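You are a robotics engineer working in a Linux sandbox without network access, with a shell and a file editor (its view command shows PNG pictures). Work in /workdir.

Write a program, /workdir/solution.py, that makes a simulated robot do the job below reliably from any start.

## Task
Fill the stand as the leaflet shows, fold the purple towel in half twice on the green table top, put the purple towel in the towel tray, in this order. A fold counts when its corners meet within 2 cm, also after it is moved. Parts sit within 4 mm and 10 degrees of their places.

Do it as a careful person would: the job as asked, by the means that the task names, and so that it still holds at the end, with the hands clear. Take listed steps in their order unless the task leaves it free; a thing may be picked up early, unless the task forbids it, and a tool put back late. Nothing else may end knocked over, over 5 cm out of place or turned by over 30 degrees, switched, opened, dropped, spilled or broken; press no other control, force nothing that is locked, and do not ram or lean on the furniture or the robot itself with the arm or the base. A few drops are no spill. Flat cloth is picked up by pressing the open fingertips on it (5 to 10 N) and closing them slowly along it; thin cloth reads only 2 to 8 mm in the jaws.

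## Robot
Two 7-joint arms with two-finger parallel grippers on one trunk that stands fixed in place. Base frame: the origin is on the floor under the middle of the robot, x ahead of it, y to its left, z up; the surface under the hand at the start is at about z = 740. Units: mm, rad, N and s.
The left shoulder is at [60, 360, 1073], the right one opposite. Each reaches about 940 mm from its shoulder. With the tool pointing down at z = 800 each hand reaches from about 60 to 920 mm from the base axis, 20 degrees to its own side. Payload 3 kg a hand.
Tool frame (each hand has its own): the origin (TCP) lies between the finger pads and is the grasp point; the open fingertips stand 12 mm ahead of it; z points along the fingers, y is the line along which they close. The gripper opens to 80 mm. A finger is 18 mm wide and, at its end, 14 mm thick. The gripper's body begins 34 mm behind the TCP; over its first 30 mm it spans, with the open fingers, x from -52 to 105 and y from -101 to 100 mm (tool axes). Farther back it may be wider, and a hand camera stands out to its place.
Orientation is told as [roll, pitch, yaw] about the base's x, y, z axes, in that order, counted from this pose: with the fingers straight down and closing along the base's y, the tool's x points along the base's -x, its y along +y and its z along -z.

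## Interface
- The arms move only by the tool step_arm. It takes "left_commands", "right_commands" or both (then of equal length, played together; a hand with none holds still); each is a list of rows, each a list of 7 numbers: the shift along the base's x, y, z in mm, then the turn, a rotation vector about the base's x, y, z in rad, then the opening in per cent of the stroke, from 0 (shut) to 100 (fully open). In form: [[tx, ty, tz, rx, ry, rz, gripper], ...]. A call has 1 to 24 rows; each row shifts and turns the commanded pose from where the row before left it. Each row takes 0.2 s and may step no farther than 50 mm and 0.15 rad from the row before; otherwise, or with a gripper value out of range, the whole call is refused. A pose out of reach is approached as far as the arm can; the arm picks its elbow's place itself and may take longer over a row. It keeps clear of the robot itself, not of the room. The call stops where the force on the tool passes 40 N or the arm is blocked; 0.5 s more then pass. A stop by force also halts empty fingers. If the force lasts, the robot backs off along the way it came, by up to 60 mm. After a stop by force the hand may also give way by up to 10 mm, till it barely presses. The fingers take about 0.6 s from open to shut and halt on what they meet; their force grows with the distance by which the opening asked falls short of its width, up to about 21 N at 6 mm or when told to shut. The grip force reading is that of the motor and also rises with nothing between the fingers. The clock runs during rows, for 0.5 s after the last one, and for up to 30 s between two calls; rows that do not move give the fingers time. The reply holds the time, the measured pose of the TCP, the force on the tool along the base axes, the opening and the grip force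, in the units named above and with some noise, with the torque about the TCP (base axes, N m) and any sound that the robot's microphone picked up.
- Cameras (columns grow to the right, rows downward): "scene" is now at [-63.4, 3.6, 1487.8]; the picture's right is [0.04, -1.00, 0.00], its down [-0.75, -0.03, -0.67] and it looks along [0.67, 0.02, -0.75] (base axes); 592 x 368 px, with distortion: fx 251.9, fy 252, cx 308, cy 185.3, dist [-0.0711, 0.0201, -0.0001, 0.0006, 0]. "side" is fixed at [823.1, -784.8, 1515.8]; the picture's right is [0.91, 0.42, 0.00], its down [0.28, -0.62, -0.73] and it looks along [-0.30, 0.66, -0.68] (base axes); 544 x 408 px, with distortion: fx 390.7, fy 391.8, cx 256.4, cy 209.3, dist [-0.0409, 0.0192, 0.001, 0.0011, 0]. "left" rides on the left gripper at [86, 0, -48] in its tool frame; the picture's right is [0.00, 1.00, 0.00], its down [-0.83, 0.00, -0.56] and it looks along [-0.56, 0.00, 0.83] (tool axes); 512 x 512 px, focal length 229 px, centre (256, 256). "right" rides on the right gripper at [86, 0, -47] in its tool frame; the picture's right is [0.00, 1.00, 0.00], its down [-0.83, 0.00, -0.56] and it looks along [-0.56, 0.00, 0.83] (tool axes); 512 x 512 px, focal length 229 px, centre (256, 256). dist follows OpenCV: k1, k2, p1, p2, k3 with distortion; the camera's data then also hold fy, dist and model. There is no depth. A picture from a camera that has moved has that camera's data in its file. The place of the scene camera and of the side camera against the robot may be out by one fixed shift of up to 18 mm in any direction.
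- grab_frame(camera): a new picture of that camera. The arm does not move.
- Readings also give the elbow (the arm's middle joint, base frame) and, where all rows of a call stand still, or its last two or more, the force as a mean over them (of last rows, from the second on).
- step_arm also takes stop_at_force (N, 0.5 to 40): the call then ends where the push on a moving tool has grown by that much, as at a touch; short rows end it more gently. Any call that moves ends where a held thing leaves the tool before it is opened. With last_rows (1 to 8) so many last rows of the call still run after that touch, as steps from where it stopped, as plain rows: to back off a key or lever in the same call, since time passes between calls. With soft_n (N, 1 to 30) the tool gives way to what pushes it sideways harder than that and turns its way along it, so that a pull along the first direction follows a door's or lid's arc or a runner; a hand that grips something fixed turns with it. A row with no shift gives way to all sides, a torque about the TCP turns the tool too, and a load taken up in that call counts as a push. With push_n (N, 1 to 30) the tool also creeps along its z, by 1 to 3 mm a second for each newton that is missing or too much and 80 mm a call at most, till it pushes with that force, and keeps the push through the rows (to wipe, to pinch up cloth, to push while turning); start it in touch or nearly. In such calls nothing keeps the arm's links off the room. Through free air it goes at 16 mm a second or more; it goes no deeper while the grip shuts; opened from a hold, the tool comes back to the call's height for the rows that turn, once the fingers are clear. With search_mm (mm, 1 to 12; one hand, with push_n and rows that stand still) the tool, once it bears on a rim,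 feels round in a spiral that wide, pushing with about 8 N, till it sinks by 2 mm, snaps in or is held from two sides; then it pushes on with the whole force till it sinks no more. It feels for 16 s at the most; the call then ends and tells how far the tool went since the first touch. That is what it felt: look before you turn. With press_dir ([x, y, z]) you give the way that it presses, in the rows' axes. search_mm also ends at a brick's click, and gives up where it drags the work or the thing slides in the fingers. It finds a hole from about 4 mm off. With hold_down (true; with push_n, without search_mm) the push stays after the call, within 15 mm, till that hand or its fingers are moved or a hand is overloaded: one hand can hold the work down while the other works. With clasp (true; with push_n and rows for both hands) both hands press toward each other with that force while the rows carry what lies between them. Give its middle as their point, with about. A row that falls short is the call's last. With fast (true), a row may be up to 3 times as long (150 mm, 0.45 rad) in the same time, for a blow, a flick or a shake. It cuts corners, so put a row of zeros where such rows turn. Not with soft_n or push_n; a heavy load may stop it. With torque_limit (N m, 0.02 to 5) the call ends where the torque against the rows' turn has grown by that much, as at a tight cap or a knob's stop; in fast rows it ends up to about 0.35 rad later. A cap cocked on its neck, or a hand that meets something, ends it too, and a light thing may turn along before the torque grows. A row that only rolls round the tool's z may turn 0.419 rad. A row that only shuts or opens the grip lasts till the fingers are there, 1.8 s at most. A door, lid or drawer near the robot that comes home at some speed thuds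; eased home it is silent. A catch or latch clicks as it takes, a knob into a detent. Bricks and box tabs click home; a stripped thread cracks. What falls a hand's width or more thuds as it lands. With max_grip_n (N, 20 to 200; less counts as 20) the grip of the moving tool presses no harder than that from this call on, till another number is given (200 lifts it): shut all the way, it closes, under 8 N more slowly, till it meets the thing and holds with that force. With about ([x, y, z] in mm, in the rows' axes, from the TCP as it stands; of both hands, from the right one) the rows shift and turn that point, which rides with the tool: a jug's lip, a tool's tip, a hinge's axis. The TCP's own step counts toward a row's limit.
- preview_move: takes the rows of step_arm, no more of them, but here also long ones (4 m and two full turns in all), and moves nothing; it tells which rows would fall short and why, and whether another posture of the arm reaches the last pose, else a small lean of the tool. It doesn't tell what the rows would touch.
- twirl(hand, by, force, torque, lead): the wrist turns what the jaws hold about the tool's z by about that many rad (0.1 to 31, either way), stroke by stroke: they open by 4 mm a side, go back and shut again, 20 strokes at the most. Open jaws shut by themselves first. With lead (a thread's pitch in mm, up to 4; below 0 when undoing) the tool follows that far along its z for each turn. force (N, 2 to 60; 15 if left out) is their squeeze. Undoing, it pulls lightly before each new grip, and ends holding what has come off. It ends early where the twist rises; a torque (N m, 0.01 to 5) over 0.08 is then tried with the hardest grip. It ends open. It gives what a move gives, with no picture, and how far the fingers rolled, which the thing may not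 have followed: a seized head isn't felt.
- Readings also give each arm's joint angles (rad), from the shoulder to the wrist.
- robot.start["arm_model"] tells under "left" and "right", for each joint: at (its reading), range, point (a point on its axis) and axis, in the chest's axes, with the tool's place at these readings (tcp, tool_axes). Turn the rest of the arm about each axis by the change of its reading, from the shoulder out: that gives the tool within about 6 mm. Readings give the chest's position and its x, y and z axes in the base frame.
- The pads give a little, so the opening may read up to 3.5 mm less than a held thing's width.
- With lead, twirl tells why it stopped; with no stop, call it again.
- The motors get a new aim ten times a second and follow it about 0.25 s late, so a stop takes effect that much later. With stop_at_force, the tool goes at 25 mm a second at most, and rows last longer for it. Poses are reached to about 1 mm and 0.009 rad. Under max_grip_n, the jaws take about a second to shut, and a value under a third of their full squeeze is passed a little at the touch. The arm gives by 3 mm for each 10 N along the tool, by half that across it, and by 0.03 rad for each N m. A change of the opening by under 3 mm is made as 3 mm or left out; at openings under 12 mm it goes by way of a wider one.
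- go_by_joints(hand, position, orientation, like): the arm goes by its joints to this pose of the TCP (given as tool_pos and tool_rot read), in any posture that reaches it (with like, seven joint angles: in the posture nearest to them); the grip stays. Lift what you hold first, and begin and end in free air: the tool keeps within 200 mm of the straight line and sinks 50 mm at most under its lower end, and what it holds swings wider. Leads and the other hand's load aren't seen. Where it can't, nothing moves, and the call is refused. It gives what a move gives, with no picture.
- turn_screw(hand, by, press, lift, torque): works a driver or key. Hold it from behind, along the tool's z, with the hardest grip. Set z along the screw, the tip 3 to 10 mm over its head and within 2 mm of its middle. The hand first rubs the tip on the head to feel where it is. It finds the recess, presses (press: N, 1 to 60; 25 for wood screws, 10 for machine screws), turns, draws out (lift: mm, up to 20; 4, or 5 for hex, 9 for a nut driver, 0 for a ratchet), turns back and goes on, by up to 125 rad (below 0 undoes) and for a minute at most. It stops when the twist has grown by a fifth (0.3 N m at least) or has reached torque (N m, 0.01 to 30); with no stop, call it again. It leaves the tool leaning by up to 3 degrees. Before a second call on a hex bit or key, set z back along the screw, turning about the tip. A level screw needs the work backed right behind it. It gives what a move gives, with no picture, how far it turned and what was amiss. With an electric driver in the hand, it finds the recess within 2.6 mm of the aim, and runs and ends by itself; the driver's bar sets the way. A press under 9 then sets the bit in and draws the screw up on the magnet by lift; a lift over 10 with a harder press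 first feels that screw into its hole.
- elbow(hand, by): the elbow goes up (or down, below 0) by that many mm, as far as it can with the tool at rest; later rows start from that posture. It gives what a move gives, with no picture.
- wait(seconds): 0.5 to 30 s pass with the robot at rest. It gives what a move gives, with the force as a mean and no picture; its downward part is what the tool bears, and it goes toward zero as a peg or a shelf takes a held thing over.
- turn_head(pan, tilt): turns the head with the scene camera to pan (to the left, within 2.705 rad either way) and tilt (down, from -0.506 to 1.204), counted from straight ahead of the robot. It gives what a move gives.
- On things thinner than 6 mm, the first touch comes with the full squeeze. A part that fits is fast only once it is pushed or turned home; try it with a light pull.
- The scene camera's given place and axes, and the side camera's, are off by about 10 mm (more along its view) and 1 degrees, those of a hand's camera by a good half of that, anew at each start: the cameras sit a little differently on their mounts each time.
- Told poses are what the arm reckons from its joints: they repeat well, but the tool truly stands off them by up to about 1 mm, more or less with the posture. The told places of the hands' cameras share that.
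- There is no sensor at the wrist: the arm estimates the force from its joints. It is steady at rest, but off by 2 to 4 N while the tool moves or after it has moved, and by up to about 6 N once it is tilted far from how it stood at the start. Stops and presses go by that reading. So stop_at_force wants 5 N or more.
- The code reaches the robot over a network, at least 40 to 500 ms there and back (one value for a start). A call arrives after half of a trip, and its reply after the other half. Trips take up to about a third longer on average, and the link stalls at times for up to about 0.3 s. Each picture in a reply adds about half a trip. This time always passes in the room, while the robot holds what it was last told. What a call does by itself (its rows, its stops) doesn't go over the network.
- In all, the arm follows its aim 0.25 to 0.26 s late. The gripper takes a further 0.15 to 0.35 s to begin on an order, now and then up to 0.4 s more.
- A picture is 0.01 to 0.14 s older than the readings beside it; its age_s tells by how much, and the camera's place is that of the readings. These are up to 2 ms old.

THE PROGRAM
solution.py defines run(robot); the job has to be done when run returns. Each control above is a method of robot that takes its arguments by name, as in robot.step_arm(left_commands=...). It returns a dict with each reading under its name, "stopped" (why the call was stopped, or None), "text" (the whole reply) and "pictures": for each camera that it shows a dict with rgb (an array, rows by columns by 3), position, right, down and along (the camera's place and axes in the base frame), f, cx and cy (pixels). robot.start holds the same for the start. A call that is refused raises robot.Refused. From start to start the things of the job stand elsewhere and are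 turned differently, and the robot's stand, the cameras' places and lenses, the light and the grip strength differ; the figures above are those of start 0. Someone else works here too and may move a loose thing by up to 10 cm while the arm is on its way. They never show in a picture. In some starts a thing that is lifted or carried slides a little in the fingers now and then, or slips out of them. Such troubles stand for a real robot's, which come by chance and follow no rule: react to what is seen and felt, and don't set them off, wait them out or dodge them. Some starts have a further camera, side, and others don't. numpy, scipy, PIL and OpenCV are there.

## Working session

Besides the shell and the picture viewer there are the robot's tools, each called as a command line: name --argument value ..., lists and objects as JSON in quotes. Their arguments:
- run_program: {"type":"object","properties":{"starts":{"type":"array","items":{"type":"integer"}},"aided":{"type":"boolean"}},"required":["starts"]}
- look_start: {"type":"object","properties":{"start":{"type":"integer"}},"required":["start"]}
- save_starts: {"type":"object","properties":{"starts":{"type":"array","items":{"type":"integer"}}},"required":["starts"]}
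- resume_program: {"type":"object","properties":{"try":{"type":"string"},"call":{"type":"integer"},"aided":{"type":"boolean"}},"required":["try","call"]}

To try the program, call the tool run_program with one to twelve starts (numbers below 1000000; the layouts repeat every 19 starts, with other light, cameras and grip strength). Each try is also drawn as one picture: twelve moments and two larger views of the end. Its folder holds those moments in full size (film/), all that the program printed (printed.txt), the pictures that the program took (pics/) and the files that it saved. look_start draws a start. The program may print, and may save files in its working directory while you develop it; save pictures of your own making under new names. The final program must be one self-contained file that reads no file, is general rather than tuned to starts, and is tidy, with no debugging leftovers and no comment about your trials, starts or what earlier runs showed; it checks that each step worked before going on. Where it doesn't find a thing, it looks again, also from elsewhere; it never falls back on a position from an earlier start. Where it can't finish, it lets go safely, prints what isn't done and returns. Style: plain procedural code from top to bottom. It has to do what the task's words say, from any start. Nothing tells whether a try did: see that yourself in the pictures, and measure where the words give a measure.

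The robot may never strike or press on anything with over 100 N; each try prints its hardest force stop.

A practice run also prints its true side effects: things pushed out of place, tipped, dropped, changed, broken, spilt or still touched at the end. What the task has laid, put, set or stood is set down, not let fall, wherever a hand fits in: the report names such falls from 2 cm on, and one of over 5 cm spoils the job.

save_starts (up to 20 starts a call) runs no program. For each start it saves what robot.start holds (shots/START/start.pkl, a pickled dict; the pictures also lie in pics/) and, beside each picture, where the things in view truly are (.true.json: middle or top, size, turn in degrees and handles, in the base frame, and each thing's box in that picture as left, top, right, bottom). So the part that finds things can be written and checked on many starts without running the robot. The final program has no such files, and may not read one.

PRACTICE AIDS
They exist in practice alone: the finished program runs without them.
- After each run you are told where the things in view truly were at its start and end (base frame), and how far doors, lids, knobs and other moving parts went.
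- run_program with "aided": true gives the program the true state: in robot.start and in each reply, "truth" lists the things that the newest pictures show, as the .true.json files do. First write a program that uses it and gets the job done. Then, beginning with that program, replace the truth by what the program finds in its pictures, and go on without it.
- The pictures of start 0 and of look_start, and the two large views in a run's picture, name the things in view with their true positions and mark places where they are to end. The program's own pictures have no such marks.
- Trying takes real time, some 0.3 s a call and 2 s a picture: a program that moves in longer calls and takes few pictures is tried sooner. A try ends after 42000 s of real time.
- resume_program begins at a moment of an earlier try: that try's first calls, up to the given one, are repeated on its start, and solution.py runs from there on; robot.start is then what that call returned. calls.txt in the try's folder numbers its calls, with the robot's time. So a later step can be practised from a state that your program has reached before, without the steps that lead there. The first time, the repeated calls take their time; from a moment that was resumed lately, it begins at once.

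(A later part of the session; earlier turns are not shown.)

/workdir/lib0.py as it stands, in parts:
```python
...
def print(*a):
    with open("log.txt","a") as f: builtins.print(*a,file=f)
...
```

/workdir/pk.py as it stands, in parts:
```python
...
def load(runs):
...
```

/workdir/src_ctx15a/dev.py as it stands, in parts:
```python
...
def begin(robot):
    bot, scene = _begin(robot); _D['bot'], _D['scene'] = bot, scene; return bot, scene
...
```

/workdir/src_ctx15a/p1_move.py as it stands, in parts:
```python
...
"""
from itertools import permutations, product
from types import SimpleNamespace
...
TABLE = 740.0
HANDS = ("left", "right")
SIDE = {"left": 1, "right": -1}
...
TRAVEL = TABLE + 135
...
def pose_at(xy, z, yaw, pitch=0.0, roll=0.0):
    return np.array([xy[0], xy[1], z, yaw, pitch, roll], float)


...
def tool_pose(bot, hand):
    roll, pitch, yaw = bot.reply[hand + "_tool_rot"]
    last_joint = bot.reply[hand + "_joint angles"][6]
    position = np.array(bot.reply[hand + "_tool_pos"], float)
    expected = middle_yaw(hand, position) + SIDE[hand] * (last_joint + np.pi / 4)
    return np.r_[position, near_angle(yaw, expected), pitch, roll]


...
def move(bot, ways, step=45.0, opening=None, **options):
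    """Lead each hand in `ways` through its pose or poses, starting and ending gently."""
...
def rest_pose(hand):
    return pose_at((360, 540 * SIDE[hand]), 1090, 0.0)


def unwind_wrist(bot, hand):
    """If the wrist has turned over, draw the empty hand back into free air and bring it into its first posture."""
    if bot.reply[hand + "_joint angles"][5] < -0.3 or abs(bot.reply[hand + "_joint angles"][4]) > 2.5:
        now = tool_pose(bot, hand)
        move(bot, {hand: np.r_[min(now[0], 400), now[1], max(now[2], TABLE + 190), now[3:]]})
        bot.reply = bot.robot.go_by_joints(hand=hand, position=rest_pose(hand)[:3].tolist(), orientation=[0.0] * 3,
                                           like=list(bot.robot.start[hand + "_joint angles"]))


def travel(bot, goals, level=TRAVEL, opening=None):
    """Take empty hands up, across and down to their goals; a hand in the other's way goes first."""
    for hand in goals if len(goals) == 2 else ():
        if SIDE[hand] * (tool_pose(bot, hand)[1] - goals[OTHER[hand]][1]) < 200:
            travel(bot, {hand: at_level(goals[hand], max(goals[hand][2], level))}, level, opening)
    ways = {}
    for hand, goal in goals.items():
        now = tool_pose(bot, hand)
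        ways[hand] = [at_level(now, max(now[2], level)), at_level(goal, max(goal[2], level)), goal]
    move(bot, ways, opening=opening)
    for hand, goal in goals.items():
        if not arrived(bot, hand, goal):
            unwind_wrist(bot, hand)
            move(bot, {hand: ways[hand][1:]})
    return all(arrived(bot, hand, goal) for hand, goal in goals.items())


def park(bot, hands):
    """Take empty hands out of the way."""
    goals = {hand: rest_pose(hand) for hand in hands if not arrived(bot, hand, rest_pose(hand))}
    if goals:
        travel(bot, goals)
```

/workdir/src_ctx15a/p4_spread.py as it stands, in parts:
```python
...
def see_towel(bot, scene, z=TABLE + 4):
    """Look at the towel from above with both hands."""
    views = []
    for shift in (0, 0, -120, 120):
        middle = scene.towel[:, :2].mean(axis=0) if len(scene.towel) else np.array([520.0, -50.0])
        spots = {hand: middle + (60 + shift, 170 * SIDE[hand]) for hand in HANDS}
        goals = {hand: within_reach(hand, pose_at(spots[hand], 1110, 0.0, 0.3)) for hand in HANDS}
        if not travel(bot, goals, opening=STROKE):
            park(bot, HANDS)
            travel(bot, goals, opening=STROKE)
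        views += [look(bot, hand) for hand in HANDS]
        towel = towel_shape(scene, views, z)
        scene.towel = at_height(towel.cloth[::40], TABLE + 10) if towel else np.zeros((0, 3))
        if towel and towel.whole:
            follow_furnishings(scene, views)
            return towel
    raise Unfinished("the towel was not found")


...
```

```bash
cd /workdir && grep -n "joint 1 at its end" runs/047_start117/log.txt runs/049_start118/log.txt runs/050_start202/log.txt | cut -c1-420; for f in $(grep -l "> pinch  {left:\[[0-9. -]*758\. .*} 50" runs/04[5-9]*/log.txt runs/05*/log.txt); do echo $f; grep -A12 "> fold_crosswise" $f | grep -A9 "> pinch  {left" | grep -E "pinch  |\. +(1[5-9]|2[0-9]|[2-9]) +l" | cut -c1-200; done | head -70
```

```text
runs/047_start117/log.txt:496:[184] 380/1611        . 24  l [496.9, -60.8, 1198.8] [-1.61  0.08  0.  ] F[0.2, 0.6, -1.8] g4.4  NOTE left hand out of reach, approached as far as the arm can: row 19 (row 19: joint 1 at its end (1 is at the shoulder); short by 9.0 mm and 0.0 rad)
runs/047_start117/log.txt:497:[185] 380/1617        . 22  l [496.0, -61.5, 1201.3] [-1.6   0.07  0.  ] F[-0.2, 2.1, -1.1] g4.4  NOTE left hand out of reach, approached as far as the arm can: row 1 (row 1: joint 1 at its end (1 is at the shoulder); short by 4.0 mm and 0.0 rad)
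runs/047_start117/log.txt:508:[189] 389/1663        . 14  l [495.6, -60.6, 1206.1] [-1.6   0.07  0.  ] F[-0.1, 0.4, -2.4] g4.4  NOTE left hand out of reach, approached as far as the arm can: row 1 (row 1: joint 1 at its end (1 is at the shoulder); short by 6.0 mm and 0.0 rad)
runs/047_start117/log.txt:509:[190] 390/1669        . 24  l [496.5, -61.9, 1205.0] [-1.59  0.06  0.  ] F[-0.3, 0.7, -1.1] g4.4  NOTE left hand out of reach, approached as far as the arm can: row 1 (row 1: joint 1 at its end (1 is at the shoulder); short by 6.0 mm and 0.0 rad)
runs/047_start117/log.txt:604:[244] 520/2704        . 23  l [460.1, -78.1, 1211.5] [-1.5   0.07  0.  ] F[0.0, 2.0, -1.3] g4.4  NOTE left hand out of reach, approached as far as the arm can: row 19 (row 19: joint 1 at its end (1 is at the shoulder); short by 10.0 mm and 0.0 rad)
runs/047_start117/log.txt:605:[245] 521/2712        . 20  l [460.2, -80.8, 1217.3] [-1.51  0.04 -0.  ] F[0.2, 1.6, -1.9] g4.4  NOTE left hand out of reach, approached as far as the arm can: row 2 (row 2: joint 1 at its end (1 is at the shoulder); short by 17.0 mm and 0.035 rad)
runs/047_start117/log.txt:616:[249] 530/2774        . 14  l [460.8, -80.2, 1221.7] [-1.51  0.04 -0.  ] F[-0.3, 0.4, -1.9] g4.4  NOTE left hand out of reach, approached as far as the arm can: row 1 (row 1: joint 1 at its end (1 is at the shoulder); short by 6.0 mm and 0.0 rad)
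runs/047_start117/log.txt:617:[250] 531/2783        . 24  l [460.5, -83.2, 1215.9] [-1.51  0.04  0.  ] F[0.7, 1.7, -0.9] g4.4  NOTE left hand out of reach, approached as far as the arm can: row 2 (row 2: joint 1 at its end (1 is at the shoulder); short by 16.0 mm and 0.0 rad)
runs/047_start117/log.txt:829:[355] 803/4726    . 24  l [492.8, -33.7, 911.5] [-0.01 -0.    0.27] F[-1.7, 2.7, -1.4] g6.4  NOTE left hand out of reach, approached as far as the arm can: row 18 (row 18: joint 1 at its end (1 is at the shoulder); short by 15.0 mm and 0.087 rad)
runs/047_start117/log.txt:1026:[451] 1029/6522        . 24  l [504.5, -53.6, 1195.3] [-1.47  0.08  0.  ] F[-0.5, 1.9, -1.7] g6.4  NOTE left hand out of reach, approached as far as the arm can: row 19 (row 19: joint 1 at its end (1 is at the shoulder); short by 15.0 mm and 0.017 rad)
runs/047_start117/log.txt:1027:[452] 1030/6530        . 22  l [495.8, -61.5, 1203.6] [-1.48  0.07 -0.  ] F[0.7, 1.7, -2.6] g6.4  NOTE left hand out of reach, approached as far as the arm can: row 2 (row 2: joint 1 at its end (1 is at the shoulder); short by 8.0 mm and 0.017 rad)
runs/047_start117/log.txt:1038:[456] 1040/6599        . 14  l [495.8, -61.4, 1207.4] [-1.49  0.07 -0.  ] F[-0.6, 1.9, -1.6] g6.4  NOTE left hand out of reach, approached as far as the arm can: row 1 (row 1: joint 1 at its end (1 is at the shoulder); short by 8.0 mm and 0.0 rad)
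runs/047_start117/log.txt:1039:[457] 1041/6604        . 24  l [495.7, -61.4, 1207.4] [-1.49  0.07 -0.  ] F[-0.5, 1.8, -1.7] g6.4  NOTE left hand out of reach, approached as far as the arm can: row 1 (row 1: joint 1 at its end (1 is at the shoulder); short by 8.0 mm and 0.0 rad)
runs/049_start118/log.txt:908:[374] 895/5239        . 24  l [496.9, -63.4, 1203.8] [-1.77  0.07  0.01] F[1.3, 1.1, 0.6] g3.5  NOTE left hand out of reach, approached as far as the arm can: row 20 (row 20: joint 1 at its end (1 is at the shoulder); short by 31.0 mm and 0.052 rad)
runs/049_start118/log.txt:909:[375] 896/5246        . 22  l [495.3, -65.3, 1208.1] [-1.76  0.06  0.01] F[1.0, 0.3, -0.3] g3.5  NOTE left hand out of reach, approached as far as the arm can: row 1 (row 1: joint 1 at its end (1 is at the shoulder); short by 3.0 mm and 0.0 rad)
runs/049_start118/log.txt:920:[379] 904/5293        . 14  l [495.6, -63.5, 1218.2] [-1.76  0.06  0.01] F[-0.4, 2.3, 0.4] g3.5  NOTE left hand out of reach, approached as far as the arm can: row 2 (row 2: joint 1 at its end (1 is at the shoulder); short by 21.0 mm and 0.0 rad)
runs/049_start118/log.txt:921:[380] 905/5299        . 24  l [495.5, -65.1, 1216.1] [-1.75  0.05  0.01] F[-1.3, 2.6, 1.3] g3.5  NOTE left hand out of reach, approached as far as the arm can: row 1 (row 1: joint 1 at its end (1 is at the shoulder); short by 5.0 mm and 0.0 rad)
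runs/049_start118/log.txt:996:[418] 1010/5972        . 23  l [470.1, -73.6, 1200.9] [-1.45  0.07  0.  ] F[-1.4, -0.3, -0.8] g4.8  NOTE left hand out of reach, approached as far as the arm can: row 19 (row 19: joint 1 at its end (1 is at the shoulder); short by 21.0 mm and 0.017 rad)
runs/049_start118/log.txt:997:[419] 1012/5984        . 21  l [470.2, -76.4, 1209.3] [-1.46  0.05  0.01] F[-1.7, 0.3, -0.3] g4.8  NOTE left hand out of reach, approached as far as the arm can: row 2 (row 2: joint 1 at its end (1 is at the shoulder); short by 12.0 mm and 0.035 rad)
runs/049_start118/log.txt:1008:[423] 1021/6051        . 14  l [470.9, -76.7, 1211.1] [-1.46  0.05  0.01] F[0.4, -0.3, -1.6] g4.8  NOTE left hand out of reach, approached as far as the arm can: row 1 (row 1: joint 1 at its end (1 is at the shoulder); short by 8.0 mm and 0.0 rad)
runs/049_start118/log.txt:1009:[424] 1022/6062        . 24  l [471.1, -76.4, 1209.7] [-1.45  0.05  0.01] F[0.7, -1.0, -1.3] g4.8  NOTE left hand out of reach, approached as far as the arm can: row 1 (row 1: joint 1 at its end (1 is at the shoulder); short by 6.0 mm and 0.0 rad)
runs/049_start118/log.txt:1096:[465] 1132/6946        . 21  l [474.0, -73.5, 1168.2] [-1.71  0.1   0.  ] F[0.3, 1.2, -1.4] g4.2  NOTE left hand out of reach, approached as far as the arm can: row 16 (row 16: joint 1 at its end (1 is at the shoulder); short by 17.0 mm and 0.017 rad)
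runs/049_start118/log.txt:1097:[466] 1134/6960        . 22  l [474.2, -75.1, 1176.2] [-1.7   0.09  0.  ] F[0.4, 2.4, 0.1] g4.2  NOTE left hand out of reach, approached as far as the arm can: row 2 (row 2: joint 1 at its end (1 is at the shoulder); short by 15.0 mm and 0.035 rad)
runs/049_start118/log.txt:1108:[470] 1142/7026        . 13  l [474.6, -73.1, 1187.3] [-1.69  0.09  0.01] F[-0.2, -0.2, 0.9] g4.2  NOTE left hand out of reach, approached as far as the arm can: row 2 (row 2: joint 1 at its end (1 is at the shoulder); short by 20.0 mm and 0.0 rad)
runs/049_start118/log.txt:1109:[471] 1143/7042        . 24  l [474.6, -75.4, 1185.0] [-1.69  0.09  0.01] F[-0.5, 0.6, -0.9] g4.2  NOTE left hand out of reach, approached as far as the arm can: row 1 (row 1: joint 1 at its end (1 is at the shoulder); short by 5.0 mm and 0.0 rad)
runs/050_start202/log.txt:549:[221] 444/2603        . 16  l [667.5, 57.1, 978.9] [-1.39  0.28  0.  ] F[2.3, -0.8, -0.7] g5.1 r [680.7, -207.2, 1028.3] [ 1.57  0.2  -0.01] F[0.3, 0.3, -1.4] g4.3  NOTE left hand out of reach, approached as far as the arm can: row 12 (row 12: joint 1 at its end (1 is at the shoulder); short by 16.0 mm and 0.035 rad)
runs/047_start100/log.txt
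[182] 337/1484    > pinch  {left:[522.01 249.47 758.     0.01   0.    -0.12]} 50.00 [ 0.01 -1.  ]
[188] 352/1585    . 24  l [530.5, -123.9, 830.1] [0.01 0.   0.5 ] F[0.0, -1.0, 2.3] g6.9 
[189] 353/1593    . 2  l [530.2, -137.1, 812.3] [0.01 0.   0.5 ] F[0.5, -0.1, 2.1] g6.9 
[190] 355/1607    . 5  l [532.2, -147.1, 780.0] [0.01 0.   0.39] F[0.4, -0.2, 1.8] g7.0 
[314] 654/3214    > pinch  {left:[530.91 245.32 758.     0.01   0.    -0.12]} 50.00 [ 0.01 -1.  ]
[320] 670/3326    . 24  l [538.1, -124.7, 830.5] [0.01 0.01 0.51] F[0.2, -0.3, 1.3] g12.8 
[321] 671/3334    . 2  l [538.7, -136.7, 811.9] [0.01 0.01 0.5 ] F[0.2, -1.7, 2.7] g12.8 
[322] 672/3346    . 5  l [539.5, -149.3, 781.2] [0.02 0.   0.38] F[0.6, 0.8, 1.0] g12.8 
runs/047_start104/log.txt
[320] 583/2284    > pinch  {left:[475.54 212.56 758.    -0.01   0.    -0.12]} 50.00 [-0.01 -1.  ]
[326] 599/2411    . 24  l [473.0, -161.2, 829.7] [-0.01  0.    0.5 ] F[2.6, 0.6, -1.1] g6.6 
[327] 600/2421    . 2  l [472.5, -174.3, 811.6] [-0.01  0.    0.5 ] F[2.0, -0.1, 1.3] g6.6 
[328] 602/2437    . 5  l [475.0, -186.0, 780.4] [-0.01  0.    0.39] F[-0.5, 1.0, 1.3] g6.9 
runs/047_start117/log.txt
[349] 788/4663    > pinch  {left:[491.36 226.93 758.    -0.     0.    -0.12]} 50.00 [-0. -1.]
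[355] 803/4726    . 24  l [492.8, -33.7, 911.5] [-0.01 -0.    0.27] F[-1.7, 2.7, -1.4] g6.4  NOTE left hand out of reach, approached as far as the arm can: row 18 (row 18: joint 1 at its end (1 is at 
runs/049_start106/log.txt
[328] 702/3987    > pinch  {left:[566.87 305.72 758.    -0.53   0.    -0.12]} 50.00 [-0.51 -0.86]
[334] 719/4082    . 24  l [381.0, -16.3, 830.4] [-0.53  0.    0.49] F[0.6, -0.1, 0.8] g6.3  NOTE stops so far: 1
[335] 720/4092    . 2  l [375.1, -27.8, 812.3] [-0.53  0.    0.49] F[0.2, -0.9, 1.1] g6.3  NOTE stops so far: 1
[336] 721/4108    . 5  l [369.8, -37.6, 780.0] [-0.53  0.    0.39] F[-0.5, -1.6, 2.2] g6.3  NOTE stops so far: 1
runs/050_start201/log.txt
[227] 484/2403    > pinch  {left:[564.39 306.94 758.    -0.52   0.    -0.12]} 50.00 [-0.5  -0.87]
[233] 500/2504    . 24  l [381.6, -17.2, 829.9] [-0.52  0.    0.5 ] F[-0.1, 1.6, 0.5] g6.8 
[234] 501/2516    . 2  l [375.3, -28.4, 811.5] [-0.52  0.01  0.5 ] F[-0.3, 0.1, -0.4] g6.8 
[235] 502/2527    . 5  l [370.9, -37.8, 779.9] [-0.52 -0.01  0.39] F[-0.1, 0.2, 0.5] g6.8 
runs/050_start210/log.txt
[235] 450/2144    > pinch  {left:[425.42 315.15 758.     0.32   0.    -0.12]} 50.00 [ 0.32 -0.95]
[241] 465/2288    . 24  l [546.6, -40.3, 829.2] [0.32 0.   0.5 ] F[2.2, -0.4, 2.6] g6.5 
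[242] 466/2299    . 2  l [550.5, -51.9, 810.5] [0.32 0.   0.51] F[0.0, -0.9, 1.0] g6.5 
[243] 468/2315    . 5  l [556.1, -64.3, 780.5] [0.32 0.   0.39] F[1.0, -1.6, 0.8] g6.5 
[393] 838/4408    > pinch  {left:[431.07 313.12 758.     0.35   0.    -0.12]} 50.00 [ 0.34 -0.94]
[399] 854/4559    . 24  l [558.4, -31.9, 831.2] [0.34 0.   0.5 ] F[0.4, 0.3, 2.2] g7.2 
[400] 855/4572    . 2  l [563.3, -43.7, 813.2] [0.34 0.   0.5 ] F[-0.5, 1.7, 1.4] g7.2 
[401] 856/4593    . 5  l [568.2, -54.0, 779.4] [0.34 0.   0.39] F[-1.3, -1.5, 2.2] g7.0 
runs/051_start212/log.txt
[181] 351/2120    > pinch  {left:[499.57 224.05 758.    -0.01   0.    -0.12]} 50.00 [-0.01 -1.  ]
[187] 366/2265    . 24  l [499.2, -34.7, 908.9] [-0.01  0.    0.28] F[-1.4, -0.9, -1.2] g9.0  NOTE left hand out of reach, approached as far as the arm can: row 18 (row 18: joint 1 at its end (1 is at
[284] 645/5123    > pinch  {left:[496.03 224.95 758.     0.     0.    -0.12]} 50.00 [ 0. -1.]
[290] 659/5255    . 24  l [498.2, -33.6, 908.9] [-0.01  0.    0.28] F[-0.2, 0.4, 0.0] g6.4  NOTE left hand out of reach, approached as far as the arm can: row 18 (row 18: joint 1 at its end (1 is at t
runs/051_start215/log.txt
[331] 753/5976    > pinch  {left:[640.2  370.88 758.    -0.02   0.    -0.12]} 50.00 [-0.02 -1.  ]
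[337] 769/6099    . 24  l [634.2, -6.4, 830.4] [-0.03  0.    0.5 ] F[0.5, 0.4, 0.9] g6.8 
[338] 770/6110    . 2  l [633.6, -19.7, 811.5] [-0.03  0.01  0.5 ] F[1.3, -0.3, 0.3] g6.8 
[339] 772/6126    . 5  l [634.3, -30.6, 780.6] [-0.03  0.    0.4 ] F[0.0, 0.2, 1.1] g7.2 
runs/051_start218/log.txt
[223] 418/2642    > pinch  {left:[474.8  212.53 758.    -0.     0.    -0.12]} 50.00 [-0. -1.]
[229] 434/2806    . 24  l [478.2, -160.8, 830.9] [-0.   0.   0.5] F[-1.3, -0.2, 0.3] g9.4 
[230] 435/2820    . 2  l [478.2, -173.8, 811.7] [-0.   0.   0.5] F[-0.2, 0.0, -1.0] g9.4 
[231] 437/2844    . 5  l [478.7, -185.6, 781.1] [-0.   -0.    0.39] F[-0.5, 0.2, 0.8] g9.4 
[406] 837/6128    > pinch  {left:[452.01 200.84 758.     0.02   0.    -0.12]} 50.00 [ 0.02 -1.  ]
[412] 853/6220    . 24  l [462.3, -169.8, 829.6] [0.03 0.   0.5 ] F[-1.6, 0.6, 0.7] g10.4 
[413] 854/6228    . 2  l [463.0, -181.8, 810.9] [0.03 0.   0.5 ] F[0.4, 0.9, -0.7] g10.4 
[414] 856/6240    . 5  l [465.4, -194.3, 780.1] [0.03 0.   0.39] F[-0.4, 0.5, 0.7] g10.4 
runs/051_start220/log.txt
[223] 461/3365    > pinch  {left:[556.66 306.57 758.    -0.52   0.    -0.12]} 50.00 [-0.49 -0.87]
[229] 478/3530    . 24  l [375.8, -20.5, 829.9] [-0.52  0.    0.5 ] F[-1.0, 1.4, 1.6] g10.8  NOTE stops so far: 1
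[230] 478/3544    . 2  l [370.1, -31.0, 811.5] [-0.52  0.    0.5 ] F[-0.5, 1.2, 1.2] g10.8  NOTE stops so far: 1
[231] 480/3567    . 5  l [364.5, -41.5, 780.6] [-0.51 -0.    0.39] F[-1.1, 1.8, 3.2] g10.8  NOTE stops so far: 1
```

```bash
cd /workdir && python3 - <<'E'
import pickle,numpy as np,glob,re
np.set_printoptions(precision=2,suppress=True,linewidth=200)
for st in (212,):
    P=pickle.load(open(f'runs/051_start{st}/pics.pkl','rb'))
    for i,p in enumerate(P):
        if p['hand']=='left' and p['n']>60: print(i,p['n'],p['reply']['left_tool_pos'],p['reply']['left_tool_rot'],p['reply']['left_joint angles'],p['reply']['left_elbow'])
E
ls runs/051_start212 | head; grep -n "^18[0-9]\b" runs/051_start212/calls.txt | cut -c1-400
```

```text
23 62 [726.5, 398.3, 909.1] [0.0, 0.004, -0.578] [0.101, 0.55, -0.18, 1.728, 0.12, 0.876, -0.709] [295.1, 350.9, 1300.1]
24 64 [466.0, 353.7, 902.9] [0.002, -0.002, -0.579] [0.183, -0.108, -0.173, 2.705, -0.038, 0.541, -0.536] [109.0, 365.1, 1396.0]
25 67 [395.0, 401.5, 841.1] [0.002, -0.005, -0.616] [0.126, -0.065, -0.265, 2.922, -0.052, 0.278, -0.705] [121.0, 374.1, 1393.0]
26 74 [645.4, 365.8, 885.7] [-0.002, 0.005, -1.363] [0.223, 0.38, -0.237, 2.086, 0.129, 0.693, -1.459] [251.0, 335.9, 1337.0]
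27 80 [649.3, 324.7, 909.4] [0.002, 0.004, -1.361] [0.278, 0.346, -0.223, 2.063, 0.105, 0.744, -1.372] [241.0, 327.0, 1343.0]
28 82 [650.5, 170.0, 902.1] [-0.002, -0.002, -1.361] [0.471, 0.431, -0.169, 1.943, 0.103, 0.777, -1.117] [250.0, 278.9, 1326.0]
29 85 [632.6, 255.2, 841.9] [-0.004, 0.002, -1.153] [0.386, 0.461, -0.201, 2.096, 0.157, 0.604, -1.08] [263.1, 295.1, 1320.0]
30 90 [667.4, 431.7, 885.6] [0.0, 0.002, 0.733] [0.445, 0.517, -0.592, 1.969, 0.407, 0.777, 0.351] [274.0, 309.2, 1314.0]
31 98 [670.9, 429.9, 908.9] [0.005, 0.002, 0.737] [0.463, 0.483, -0.614, 1.95, 0.368, 0.826, 0.384] [266.0, 309.9, 1321.0]
32 100 [419.6, 268.7, 850.8] [0.002, -0.005, 0.738] [0.86, -0.028, -0.625, 2.817, -0.065, 0.347, 1.035] [134.2, 347.1, 1391.1]
33 103 [359.6, 222.3, 786.3] [-0.003, -0.138, -0.754] [0.806, 0.236, -0.11, 2.77, 1.566, 0.035, -1.613] [173.1, 255.0, 1361.1]
34 108 [675.6, 379.1, 859.5] [0.002, -0.141, -0.578] [0.379, 0.506, -0.419, 2.039, 0.518, 0.572, -0.988] [276.1, 309.9, 1313.0]
35 116 [654.4, 395.0, 854.9] [-0.005, -0.004, -0.567] [0.419, 0.511, -0.485, 2.039, 0.382, 0.679, -0.883] [275.0, 306.0, 1313.0]
36 118 [554.1, 144.5, 1109.4] [0.003, 0.302, -0.005] [0.831, 0.141, -0.489, 1.768, 0.161, 1.538, 0.302] [166.9, 299.9, 1374.9]
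38 139 [460.9, 113.8, 959.4] [0.002, 0.0, -1.566] [1.522, -0.113, -0.974, 2.463, -0.141, 0.747, -0.911] [129.0, 353.0, 1391.9]
39 152 [550.8, 172.5, 1110.7] [-0.009, 0.302, -0.002] [1.171, 0.129, -0.89, 1.819, 0.187, 1.534, 0.236] [155.0, 300.1, 1380.2]
41 166 [552.0, 172.3, 1109.8] [0.0, 0.3, 0.0] [0.792, 0.099, -0.483, 1.817, 0.134, 1.525, 0.278] [160.0, 313.1, 1380.1]
43 179 [533.4, 187.1, 1109.9] [0.003, 0.297, 0.005] [1.705, 0.126, -1.443, 1.901, 0.194, 1.518, 0.209] [134.1, 300.0, 1385.0]
45 193 [544.7, 67.7, 1109.8] [0.006, 0.302, 0.003] [2.581, -1.223, -1.314, 1.595, -0.92, 1.927, 1.211] [348.0, 446.9, 1199.9]
47 196 [551.8, 75.1, 1109.6] [-0.003, 0.3, 0.002] [2.569, -1.225, -1.316, 1.588, -0.923, 1.927, 1.189] [346.9, 450.0, 1200.1]
49 214 [460.3, 113.8, 958.9] [-0.002, 0.002, -1.574] [2.145, -1.187, -1.426, 2.358, -1.197, 1.4, -0.216] [285.0, 558.0, 1202.0]
50 240 [551.6, 173.4, 1109.1] [0.0, 0.3, 0.007] [2.182, -0.674, -1.536, 1.798, -0.471, 1.628, 0.777] [239.0, 472.2, 1322.2]
52 254 [551.0, 172.2, 1111.2] [0.005, 0.298, 0.005] [2.203, -0.801, -1.473, 1.784, -0.578, 1.693, 0.86] [257.0, 490.1, 1298.8]
54 268 [551.6, 173.5, 1109.5] [0.003, 0.3, 0.001] [2.192, -0.723, -1.513, 1.791, -0.515, 1.656, 0.805] [247.0, 478.9, 1313.0]
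56 282 [534.0, 188.6, 1109.9] [-0.002, 0.302, 0.001] [2.08, -0.73, -1.433, 1.873, -0.51, 1.644, 0.808] [230.0, 497.0, 1315.9]
58 296 [545.0, 70.0, 1110.0] [0.0, 0.297, -0.005] [2.56, -1.18, -1.342, 1.607, -0.883, 1.892, 1.18] [341.9, 450.1, 1210.9]
60 299 [549.6, 75.1, 1109.9] [0.0, 0.305, 0.002] [2.557, -1.18, -1.347, 1.593, -0.88, 1.899, 1.173] [342.0, 450.0, 1209.8]
62 323 [460.7, 114.0, 959.8] [-0.002, 0.0, -1.575] [2.147, -1.204, -1.422, 2.354, -1.206, 1.415, -0.215] [287.0, 559.0, 1198.0]
63 347 [551.2, 171.7, 1109.8] [0.009, 0.295, 0.005] [2.19, -0.698, -1.524, 1.794, -0.499, 1.642, 0.798] [243.0, 474.9, 1317.9]
66 369 [550.3, 173.2, 1110.2] [0.0, 0.298, -0.002] [2.238, -0.997, -1.381, 1.77, -0.728, 1.794, 0.967] [282.0, 512.1, 1258.0]
68 390 [459.5, 112.6, 959.4] [0.002, 0.003, -1.576] [2.157, -1.229, -1.417, 2.354, -1.225, 1.438, -0.204] [290.0, 558.9, 1190.9]
69 418 [550.5, 172.8, 1109.9] [0.0, 0.3, 0.002] [2.187, -0.731, -1.504, 1.794, -0.518, 1.655, 0.813] [246.8, 481.1, 1312.1]
71 421 [517.2, 218.5, 1109.1] [-0.002, 0.297, 0.002] [1.936, -0.761, -1.339, 1.963, -0.531, 1.646, 0.798] [208.1, 522.0, 1314.8]
73 441 [460.7, 113.3, 960.2] [-0.003, 0.0, -1.571] [2.147, -1.196, -1.424, 2.354, -1.199, 1.408, -0.213] [286.1, 558.1, 1199.9]
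calls.txt
film
film.png
log.txt
pics
pics.pkl
printed.txt
solution.py
180:180 347.5 s grab_frame
181:181 350.7 s step_arm
182:182 353.5 s step_arm
183:183 355.6 s step_arm
184:184 357.2 s step_arm
185:185 360.4 s step_arm
186:186 361.3 s step_arm
187:187 365.7 s step_arm
188:188 367.3 s step_arm
189:189 372.7 s step_arm
```

```bash
cd /workdir && cat > jq.py <<'E'
import pickle,numpy as np,glob,re,os
np.set_printoptions(precision=2,suppress=True,linewidth=200)
out={}
for f in sorted(glob.glob('runs/04[79]_*/pics.pkl')+glob.glob('runs/05*/pics.pkl')):
    P=pickle.load(open(f,'rb'))
    out[f[5:17]]={h:[(p['n'],p['reply'][h+'_tool_pos'],p['reply'][h+'_joint angles']) for p in P if p['hand']==h] for h in ('left','right')}
pickle.dump(out,open('jq.pkl','wb'))
E
time python3 jq.py; python3 - <<'E'
import pickle,numpy as np
out=pickle.load(open('/workdir/jq.pkl','rb'))
for k,v in out.items():
    for h in v:
        q=[(j[0],j[2]) for n,p,j in v[h] if abs(p[2]-1110)<4]
        if q and max(abs(a) for a,b in q)>1.0: print(k,h[0],' '.join(f'{a:.1f}' for a,b in q))
print(len(out))
E
grep -h "go_by_joints" runs/0[345]*/log.txt | cut -c1-250 | head
```

```text
047_start100 r 0.3 0.3 0.3 0.4 0.4 0.3 0.2 1.1 1.1 0.9 1.5 1.4 2.4
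047_start102 l -0.3 -0.4 -1.7 -1.7 -1.5 -1.8 -1.8 -1.3 -1.7 -1.7 -1.5 -1.8 -2.0
047_start102 r -0.2 -0.2 -0.2 -0.3 -0.2 -0.1 -0.0 0.0 0.0 -0.2 -0.1 0.0 -2.4
047_start105 l -1.4 -0.2 -1.1 -1.1 -1.1 -1.5 0.3 0.3 -0.2 -1.0 -1.0 -1.0 -1.5 0.3
047_start106 l 0.5 0.4 0.2 -1.6 -1.7 -1.4 -1.4 -1.5 -1.7 -1.4 -1.3 -0.2 -0.2 -1.4 -1.4 -1.3 -1.3 -1.3 -0.3 -0.3 -0.3 -1.5 -1.4 -1.4
047_start108 l 1.2 2.1 2.1 2.3 1.9 1.5 1.4 1.4 1.3 0.9 0.7 0.6 0.8 0.8 0.8
047_start108 r -0.0 0.1 0.0 0.2 -0.2 0.1 -0.7 -0.2 -0.6 -1.3 -1.3 -1.6 -1.3 -1.3 -2.4
047_start112 r 0.1 -0.0 -0.1 0.2 -0.1 0.0 0.6 1.8 1.8 1.4 1.8 1.7 0.7
047_start117 l 1.0 2.2 2.2 2.2 2.2 2.2 2.2 2.6 2.2 2.2 2.2 2.1 2.5 2.5 2.2 2.2 2.2 2.2
049_start103 l 0.6 0.9 1.4 1.0 0.8 0.6 0.9 0.8 0.8 0.8 0.6 0.9 0.9 1.0
049_start103 r 0.1 0.1 0.1 0.0 -0.2 -0.4 -0.5 -1.8 -1.7 -1.7 -1.2 -1.2 -0.5 -1.2
049_start106 l 0.4 0.4 0.3 0.4 -1.5 -1.5 -1.4 -1.4 -1.5 -1.4 -1.4 -1.4 -1.9 -1.4 -1.6 -1.8
049_start109 r 0.1 0.1 0.2 0.2 0.1 0.3 0.3 0.2 0.1 0.0 0.2 -0.0 -2.3
049_start110 l 0.3 0.2 0.5 0.3 0.2 0.2 0.1 0.1 0.1 0.0 -0.2 -0.5 -1.7 -0.8 -0.9 -0.4 -0.3 -0.4 -0.7 -0.3 -0.4
049_start110 r 0.3 0.3 0.2 0.2 0.1 0.0 -0.0 0.1 0.0 -0.2 -0.5 -1.7 -0.9 -0.9 -0.9 -0.3 -0.3 -0.4 -0.6 -0.2 -0.2
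049_start111 l 0.4 0.5 0.7 1.1 0.8 0.6 0.4 0.3 -0.1 -0.1 -0.5 -0.5 -0.6 -0.2 -0.3 0.4
049_start115 r 0.3 0.4 0.4 0.3 0.3 0.3 0.3 0.3 0.3 0.3 0.3 0.3 0.3 0.4 1.0
049_start118 l 1.2 2.2 2.3 2.3 2.3 2.2 2.2 2.2 2.2 2.2 2.3 2.3 2.2 2.3 2.2 2.2 2.2 2.3 2.2 2.2 2.2 2.6 2.2
049_start118 r 0.4 0.3 0.3 0.3 0.3 0.1 0.0 0.0 0.0 -0.1 -0.1 -0.1 -0.3 -0.6 -0.6 -0.8 -0.8 -0.8 -0.8 -0.8 -0.8 -1.1 -1.5
049_start121 l -0.1 -0.0 -0.2 -0.7 -1.4 -1.6 -1.4 -1.6 -1.7 -0.9 -1.4 -1.4 -1.8 -2.0
049_start121 r -0.1 -0.1 -0.2 -0.4 -0.6 -1.0 -0.7 -1.2 -1.2 -1.2 -1.2 -1.3 -0.7 -0.2
050_start200 l -0.7 -0.6 -0.6 -1.4 -1.5 -1.2 -1.0 -1.6 0.2
050_start200 r 0.0 0.1 -0.0 -0.2 -0.4 -1.4 -0.5 -0.2 0.5
050_start201 l 0.6 0.7 0.6 0.5 -0.6 -1.4 0.0
050_start202 l 0.7 1.5 1.1 2.5 2.5 2.5 2.5 2.5 2.4 1.9 0.9 0.9 1.2 1.1 0.9 0.7 0.6 0.9 0.7 0.6 0.5 0.7 0.6 0.6 0.5 0.6 0.6 0.8 0.8 1.0 0.6 0.7 0.6 0.8
050_start202 r 0.1 -0.0 0.1 0.1 -0.0 -0.0 -0.1 -0.2 -0.0 -0.1 -0.3 -0.4 -0.1 -0.2 -0.2 -0.4 -0.6 -0.9 -0.6 -2.0 -1.9 -1.4 -1.5 -1.8 -1.8 -1.5 -1.4 -2.8 -2.8 -1.7 -1.7 -1.5 -1.5 -2.8
050_start203 l 1.5 1.3 1.2 1.0 1.0 0.8 0.8 0.6 0.5 0.4 0.3 0.5 0.4 0.4 0.4 0.3 0.2 0.4 0.3 0.7
050_start204 r 0.1 0.1 0.1 0.2 0.2 0.1 0.1 0.2 -0.1 -0.1 0.0 -0.2 -0.3 -0.0 -0.0 -0.1 -0.2 -0.3 -0.6 -0.2 -0.3 -0.2 -0.1 -0.4 -0.5 -0.2 -0.2 -0.2 -0.2 -0.5 -0.2 -0.2 0.3 0.5 0.8 0.8 0.6 0.5 0.4 0.3 0.5 0.3 -2.3
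050_start210 l 1.5 1.6 1.6 1.6 1.6 1.5 1.4 1.5 1.6 1.6 1.8 1.6 1.6 1.4 1.6
051_start212 l 0.8 1.2 0.8 1.7 2.6 2.6 2.2 2.2 2.2 2.1 2.6 2.6 2.2 2.2 2.2 1.9
051_start213 l 1.1 2.2 2.3 2.2 2.3 2.2 2.2 1.9 0.9 0.9 1.2 1.0 2.2 1.7 1.3
051_start214 l 0.3 0.5 0.4 0.4 0.7 0.6 0.8 0.7 0.9 0.9 0.8 1.1 1.0 1.0
051_start216 r -0.1 -0.1 -0.0 0.1 0.1 -2.5 -1.5 -1.0 -0.2 -0.7 -1.5 -0.6 -1.5 -1.7 -1.7
051_start217 l 0.3 0.4 0.5 0.5 0.7 0.6 0.8 0.8 0.9 0.9 0.8 1.3 1.5 1.1
051_start218 r 0.3 0.3 0.3 0.2 0.4 0.4 0.1 0.2 1.0 0.1 1.0 0.8 0.7 0.6 0.9 0.8 0.3
051_start219 l -0.7 -0.7 -1.6 -1.2 -1.3 -1.4 -1.7 -1.9 -1.9 -1.3 -1.2 -1.2 -1.3 -1.7 -1.9
051_start219 r 0.1 0.1 -0.0 -0.4 -0.6 -0.4 -0.2 -2.0 -2.1 -1.4 -1.4 -1.4 -1.4 -1.2 -2.1
051_start220 l 0.1 0.0 -0.1 -0.4 -1.7 -1.8 -1.5 -1.1 -1.7 -1.6 -1.4 -1.5 -1.5 -1.5 -1.3 -1.0
051_start222 l -1.6 -1.5 -1.5 -1.4 -1.5 -1.3 -1.4 -1.6
051_start223 r 0.1 0.1 0.1 -0.0 -0.1 -0.2 -0.0 -0.1 -2.3 -2.3 -1.6 -1.6 -1.6 -1.6 -1.6 -1.5 -1.5
48
[2] 8/14  . go_by_joints  l [460.1, 200.0, 900.1] [-1.57  0.28  0.5 ] F[0.2, 0.4, 0.0] g80.0 
[6] 19/34  . go_by_joints  l [360.5, 540.0, 1090.3] [-0.  0.  0.] F[0.2, -0.9, 1.0] g80.0 
[2] 8/14  . go_by_joints  r [459.7, -199.7, 899.7] [ 1.57  0.28 -0.5 ] F[0.7, -2.5, -1.8] g80.0 
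[6] 18/32  . go_by_joints  r [360.5, -539.9, 1090.0] [0. 0. 0.] F[-0.2, 0.4, -1.2] g80.0 
[2] 8/16  . go_by_joints  l [400.0, 250.6, 899.9] [-1.57  0.28  0.5 ] F[-0.2, -0.8, 1.3] g80.0 
[6] 18/34  . go_by_joints  l [360.3, 539.8, 1089.7] [0. 0. 0.] F[-1.2, 1.6, 0.2] g80.0 
[2] 8/13  . go_by_joints  r [399.9, -249.8, 900.2] [ 1.57  0.28 -0.5 ] F[-0.5, 2.3, 0.8] g80.1 
[6] 18/30  . go_by_joints  r [359.7, -539.5, 1089.7] [-0.  0. -0.] F[-0.3, 0.8, 0.4] g80.1 
[374] 794/4529  . go_by_joints  r [359.8, -540.0, 1090.0] [0. 0. 0.] F[1.3, -0.1, 0.7] g80.0  NOTE stops so far: 2, the hardest at 40 N
[411] 909/4991  . go_by_joints  r [359.8, -539.9, 1090.0] [-0.  0.  0.] F[1.6, 2.2, 3.0] g80.0 
real	0m3.775s
user	0m0.720s
sys	0m2.449s
```

```bash
cd /workdir && python3 - <<'E'
import re
p='src/p1_move.py'; s=open(p).read()
old=s[s.index('def unwind_wrist'):s.index('def travel(')]
new='''def unwind_arm(bot, hand):
    """If the shoulder has wound up or the wrist has turned over, bring the empty hand back into its first posture."""
    joints, now = bot.reply[hand + "_joint angles"], tool_pose(bot, hand)
    if abs(joints[0]) > 1.3 or joints[5] < -0.3 or abs(joints[4]) > 2.5:
        move(bot, {hand: np.r_[min(now[0], 400), now[1], max(now[2], TABLE + 280), now[3:]]})
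        with suppress(bot.robot.Refused):
            bot.reply = bot.robot.go_by_joints(hand=hand, position=rest_pose(hand)[:3].tolist(), orientation=[0.0] * 3,
                                               like=list(bot.robot.start[hand + "_joint angles"]))


'''
s=s.replace(old,new).replace('unwind_wrist(bot, hand)','unwind_arm(bot, hand)').replace('from itertools import','from contextlib import suppress\nfrom itertools import')
open(p,'w').write(s)
p='src/p4_spread.py'; s=open(p).read()
s=s.replace('''    """Look at the towel from above with both hands."""
    views = []
''','''    """Look at the towel from above with both hands."""
    for hand in HANDS:
        unwind_arm(bot, hand)
    views = []
''')
open(p,'w').write(s)
E
python3 - <<'E'
import pickle,numpy as np
for f,h in (('051_start212','left'),('050_start202','right'),('051_start219','left'),('051_start216','right'),('047_start100','right')):
    P=pickle.load(open(f'/workdir/runs/{f}/pics.pkl','rb'))
    P=[p for p in P if p['hand']==h and abs(p['reply'][h+'_tool_pos'][2]-1110)<4]
    P.sort(key=lambda p:-abs(p['reply'][h+'_joint angles'][0]))
    for p in (P[0],P[len(P)//3]): print((h,p['reply'][h+'_tool_pos'],p['reply'][h+'_tool_rot'],p['reply'][h+'_joint angles']),',')
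E
```

```text
('left', [544.7, 67.7, 1109.8], [0.006, 0.302, 0.003], [2.581, -1.223, -1.314, 1.595, -0.92, 1.927, 1.211]) ,
('left', [551.0, 172.2, 1111.2], [0.005, 0.298, 0.005], [2.203, -0.801, -1.473, 1.784, -0.578, 1.693, 0.86]) ,
('right', [623.2, -650.3, 1109.6], [-0.003, 0.302, 0.002], [-2.833, -0.728, 2.005, 1.295, 0.44, 1.723, -0.766]) ,
('right', [532.3, -223.2, 1110.7], [-0.007, 0.3, 0.0], [-1.477, -0.723, 1.391, 1.894, 0.634, 1.733, -0.253]) ,
('left', [514.6, -171.8, 1110.0], [-0.002, 0.3, 0.002], [-1.929, -0.853, 2.26, 0.874, 0.792, 1.874, 0.611]) ,
('left', [515.4, 167.2, 1109.4], [-0.004, 0.305, 0.0], [-1.557, 0.03, 1.925, 1.941, 0.086, 1.496, 0.354]) ,
('right', [550.1, -556.0, 1109.7], [-0.007, 0.297, -0.002], [-2.477, -0.173, 2.072, 1.82, 0.024, 1.51, -0.424]) ,
('right', [551.8, -572.5, 1109.8], [0.004, 0.303, 0.0], [-1.482, 0.311, 1.251, 1.768, -0.351, 1.587, -0.15]) ,
('right', [686.3, -571.7, 1109.5], [0.003, 0.305, 0.0], [2.395, -0.719, -2.365, 1.047, -0.506, 1.845, -0.098]) ,
('right', [646.5, -170.4, 1109.1], [0.0, 0.302, 0.004], [1.112, 0.763, -1.269, 1.342, 0.693, 1.836, -0.093]) ,
```

```bash
cd /workdir && cat > src/exp2.py <<'E'

_W = [('left', [544.7, 67.7, 1109.8], [0.006, 0.302, 0.003], [2.581, -1.223, -1.314, 1.595, -0.92, 1.927, 1.211]) ,
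('right', [532.3, -223.2, 1110.7], [-0.007, 0.3, 0.0], [-1.477, -0.723, 1.391, 1.894, 0.634, 1.733, -0.253]) ,
('left', [551.0, 172.2, 1111.2], [0.005, 0.298, 0.005], [2.203, -0.801, -1.473, 1.784, -0.578, 1.693, 0.86]) ,
('right', [623.2, -650.3, 1109.6], [-0.003, 0.302, 0.002], [-2.833, -0.728, 2.005, 1.295, 0.44, 1.723, -0.766]) ,
('left', [515.4, 167.2, 1109.4], [-0.004, 0.305, 0.0], [-1.557, 0.03, 1.925, 1.941, 0.086, 1.496, 0.354]) ,
('right', [550.1, -556.0, 1109.7], [-0.007, 0.297, -0.002], [-2.477, -0.173, 2.072, 1.82, 0.024, 1.51, -0.424]) ,
('left', [514.6, -171.8, 1110.0], [-0.002, 0.3, 0.002], [-1.929, -0.853, 2.26, 0.874, 0.792, 1.874, 0.611]) ,
('right', [686.3, -571.7, 1109.5], [0.003, 0.305, 0.0], [2.395, -0.719, -2.365, 1.047, -0.506, 1.845, -0.098])]
def dev_run(robot):
    bot, scene = begin(robot)
    k = _START % 4
    for hand, pos, rot, like in _W[2 * k:2 * k + 2]:
        park(bot, HANDS)
        try: bot.reply = robot.go_by_joints(hand=hand, position=pos, orientation=rot, like=like)
        except robot.Refused as e: print('wind refused', e)
        print(hand, 'wound', bot.reply['t'], bot.reply[hand + '_joint angles'], like)
        move(bot, {hand: pose_at((500, 150 * SIDE[hand]), TRAVEL, 0.0)})
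        print(hand, 'low', bot.reply['t'], bot.reply[hand + '_joint angles'])
        unwind_arm(bot, hand)
        print(hand, 'unwound', bot.reply['t'], bot.reply[hand + '_joint angles'], bot.reply[hand + '_tool_pos'], bot.reply['text'][:200].replace('\n', ' | '))
        travel(bot, {hand: pose_at((550, 150 * SIDE[hand]), 1110, 0.0, 0.3)})
        print(hand, 'see', bot.reply['t'], bot.reply[hand + '_joint angles'])
E
./build.sh src/dev.py src/exp2.py
```

```text
1957 solution.py
```

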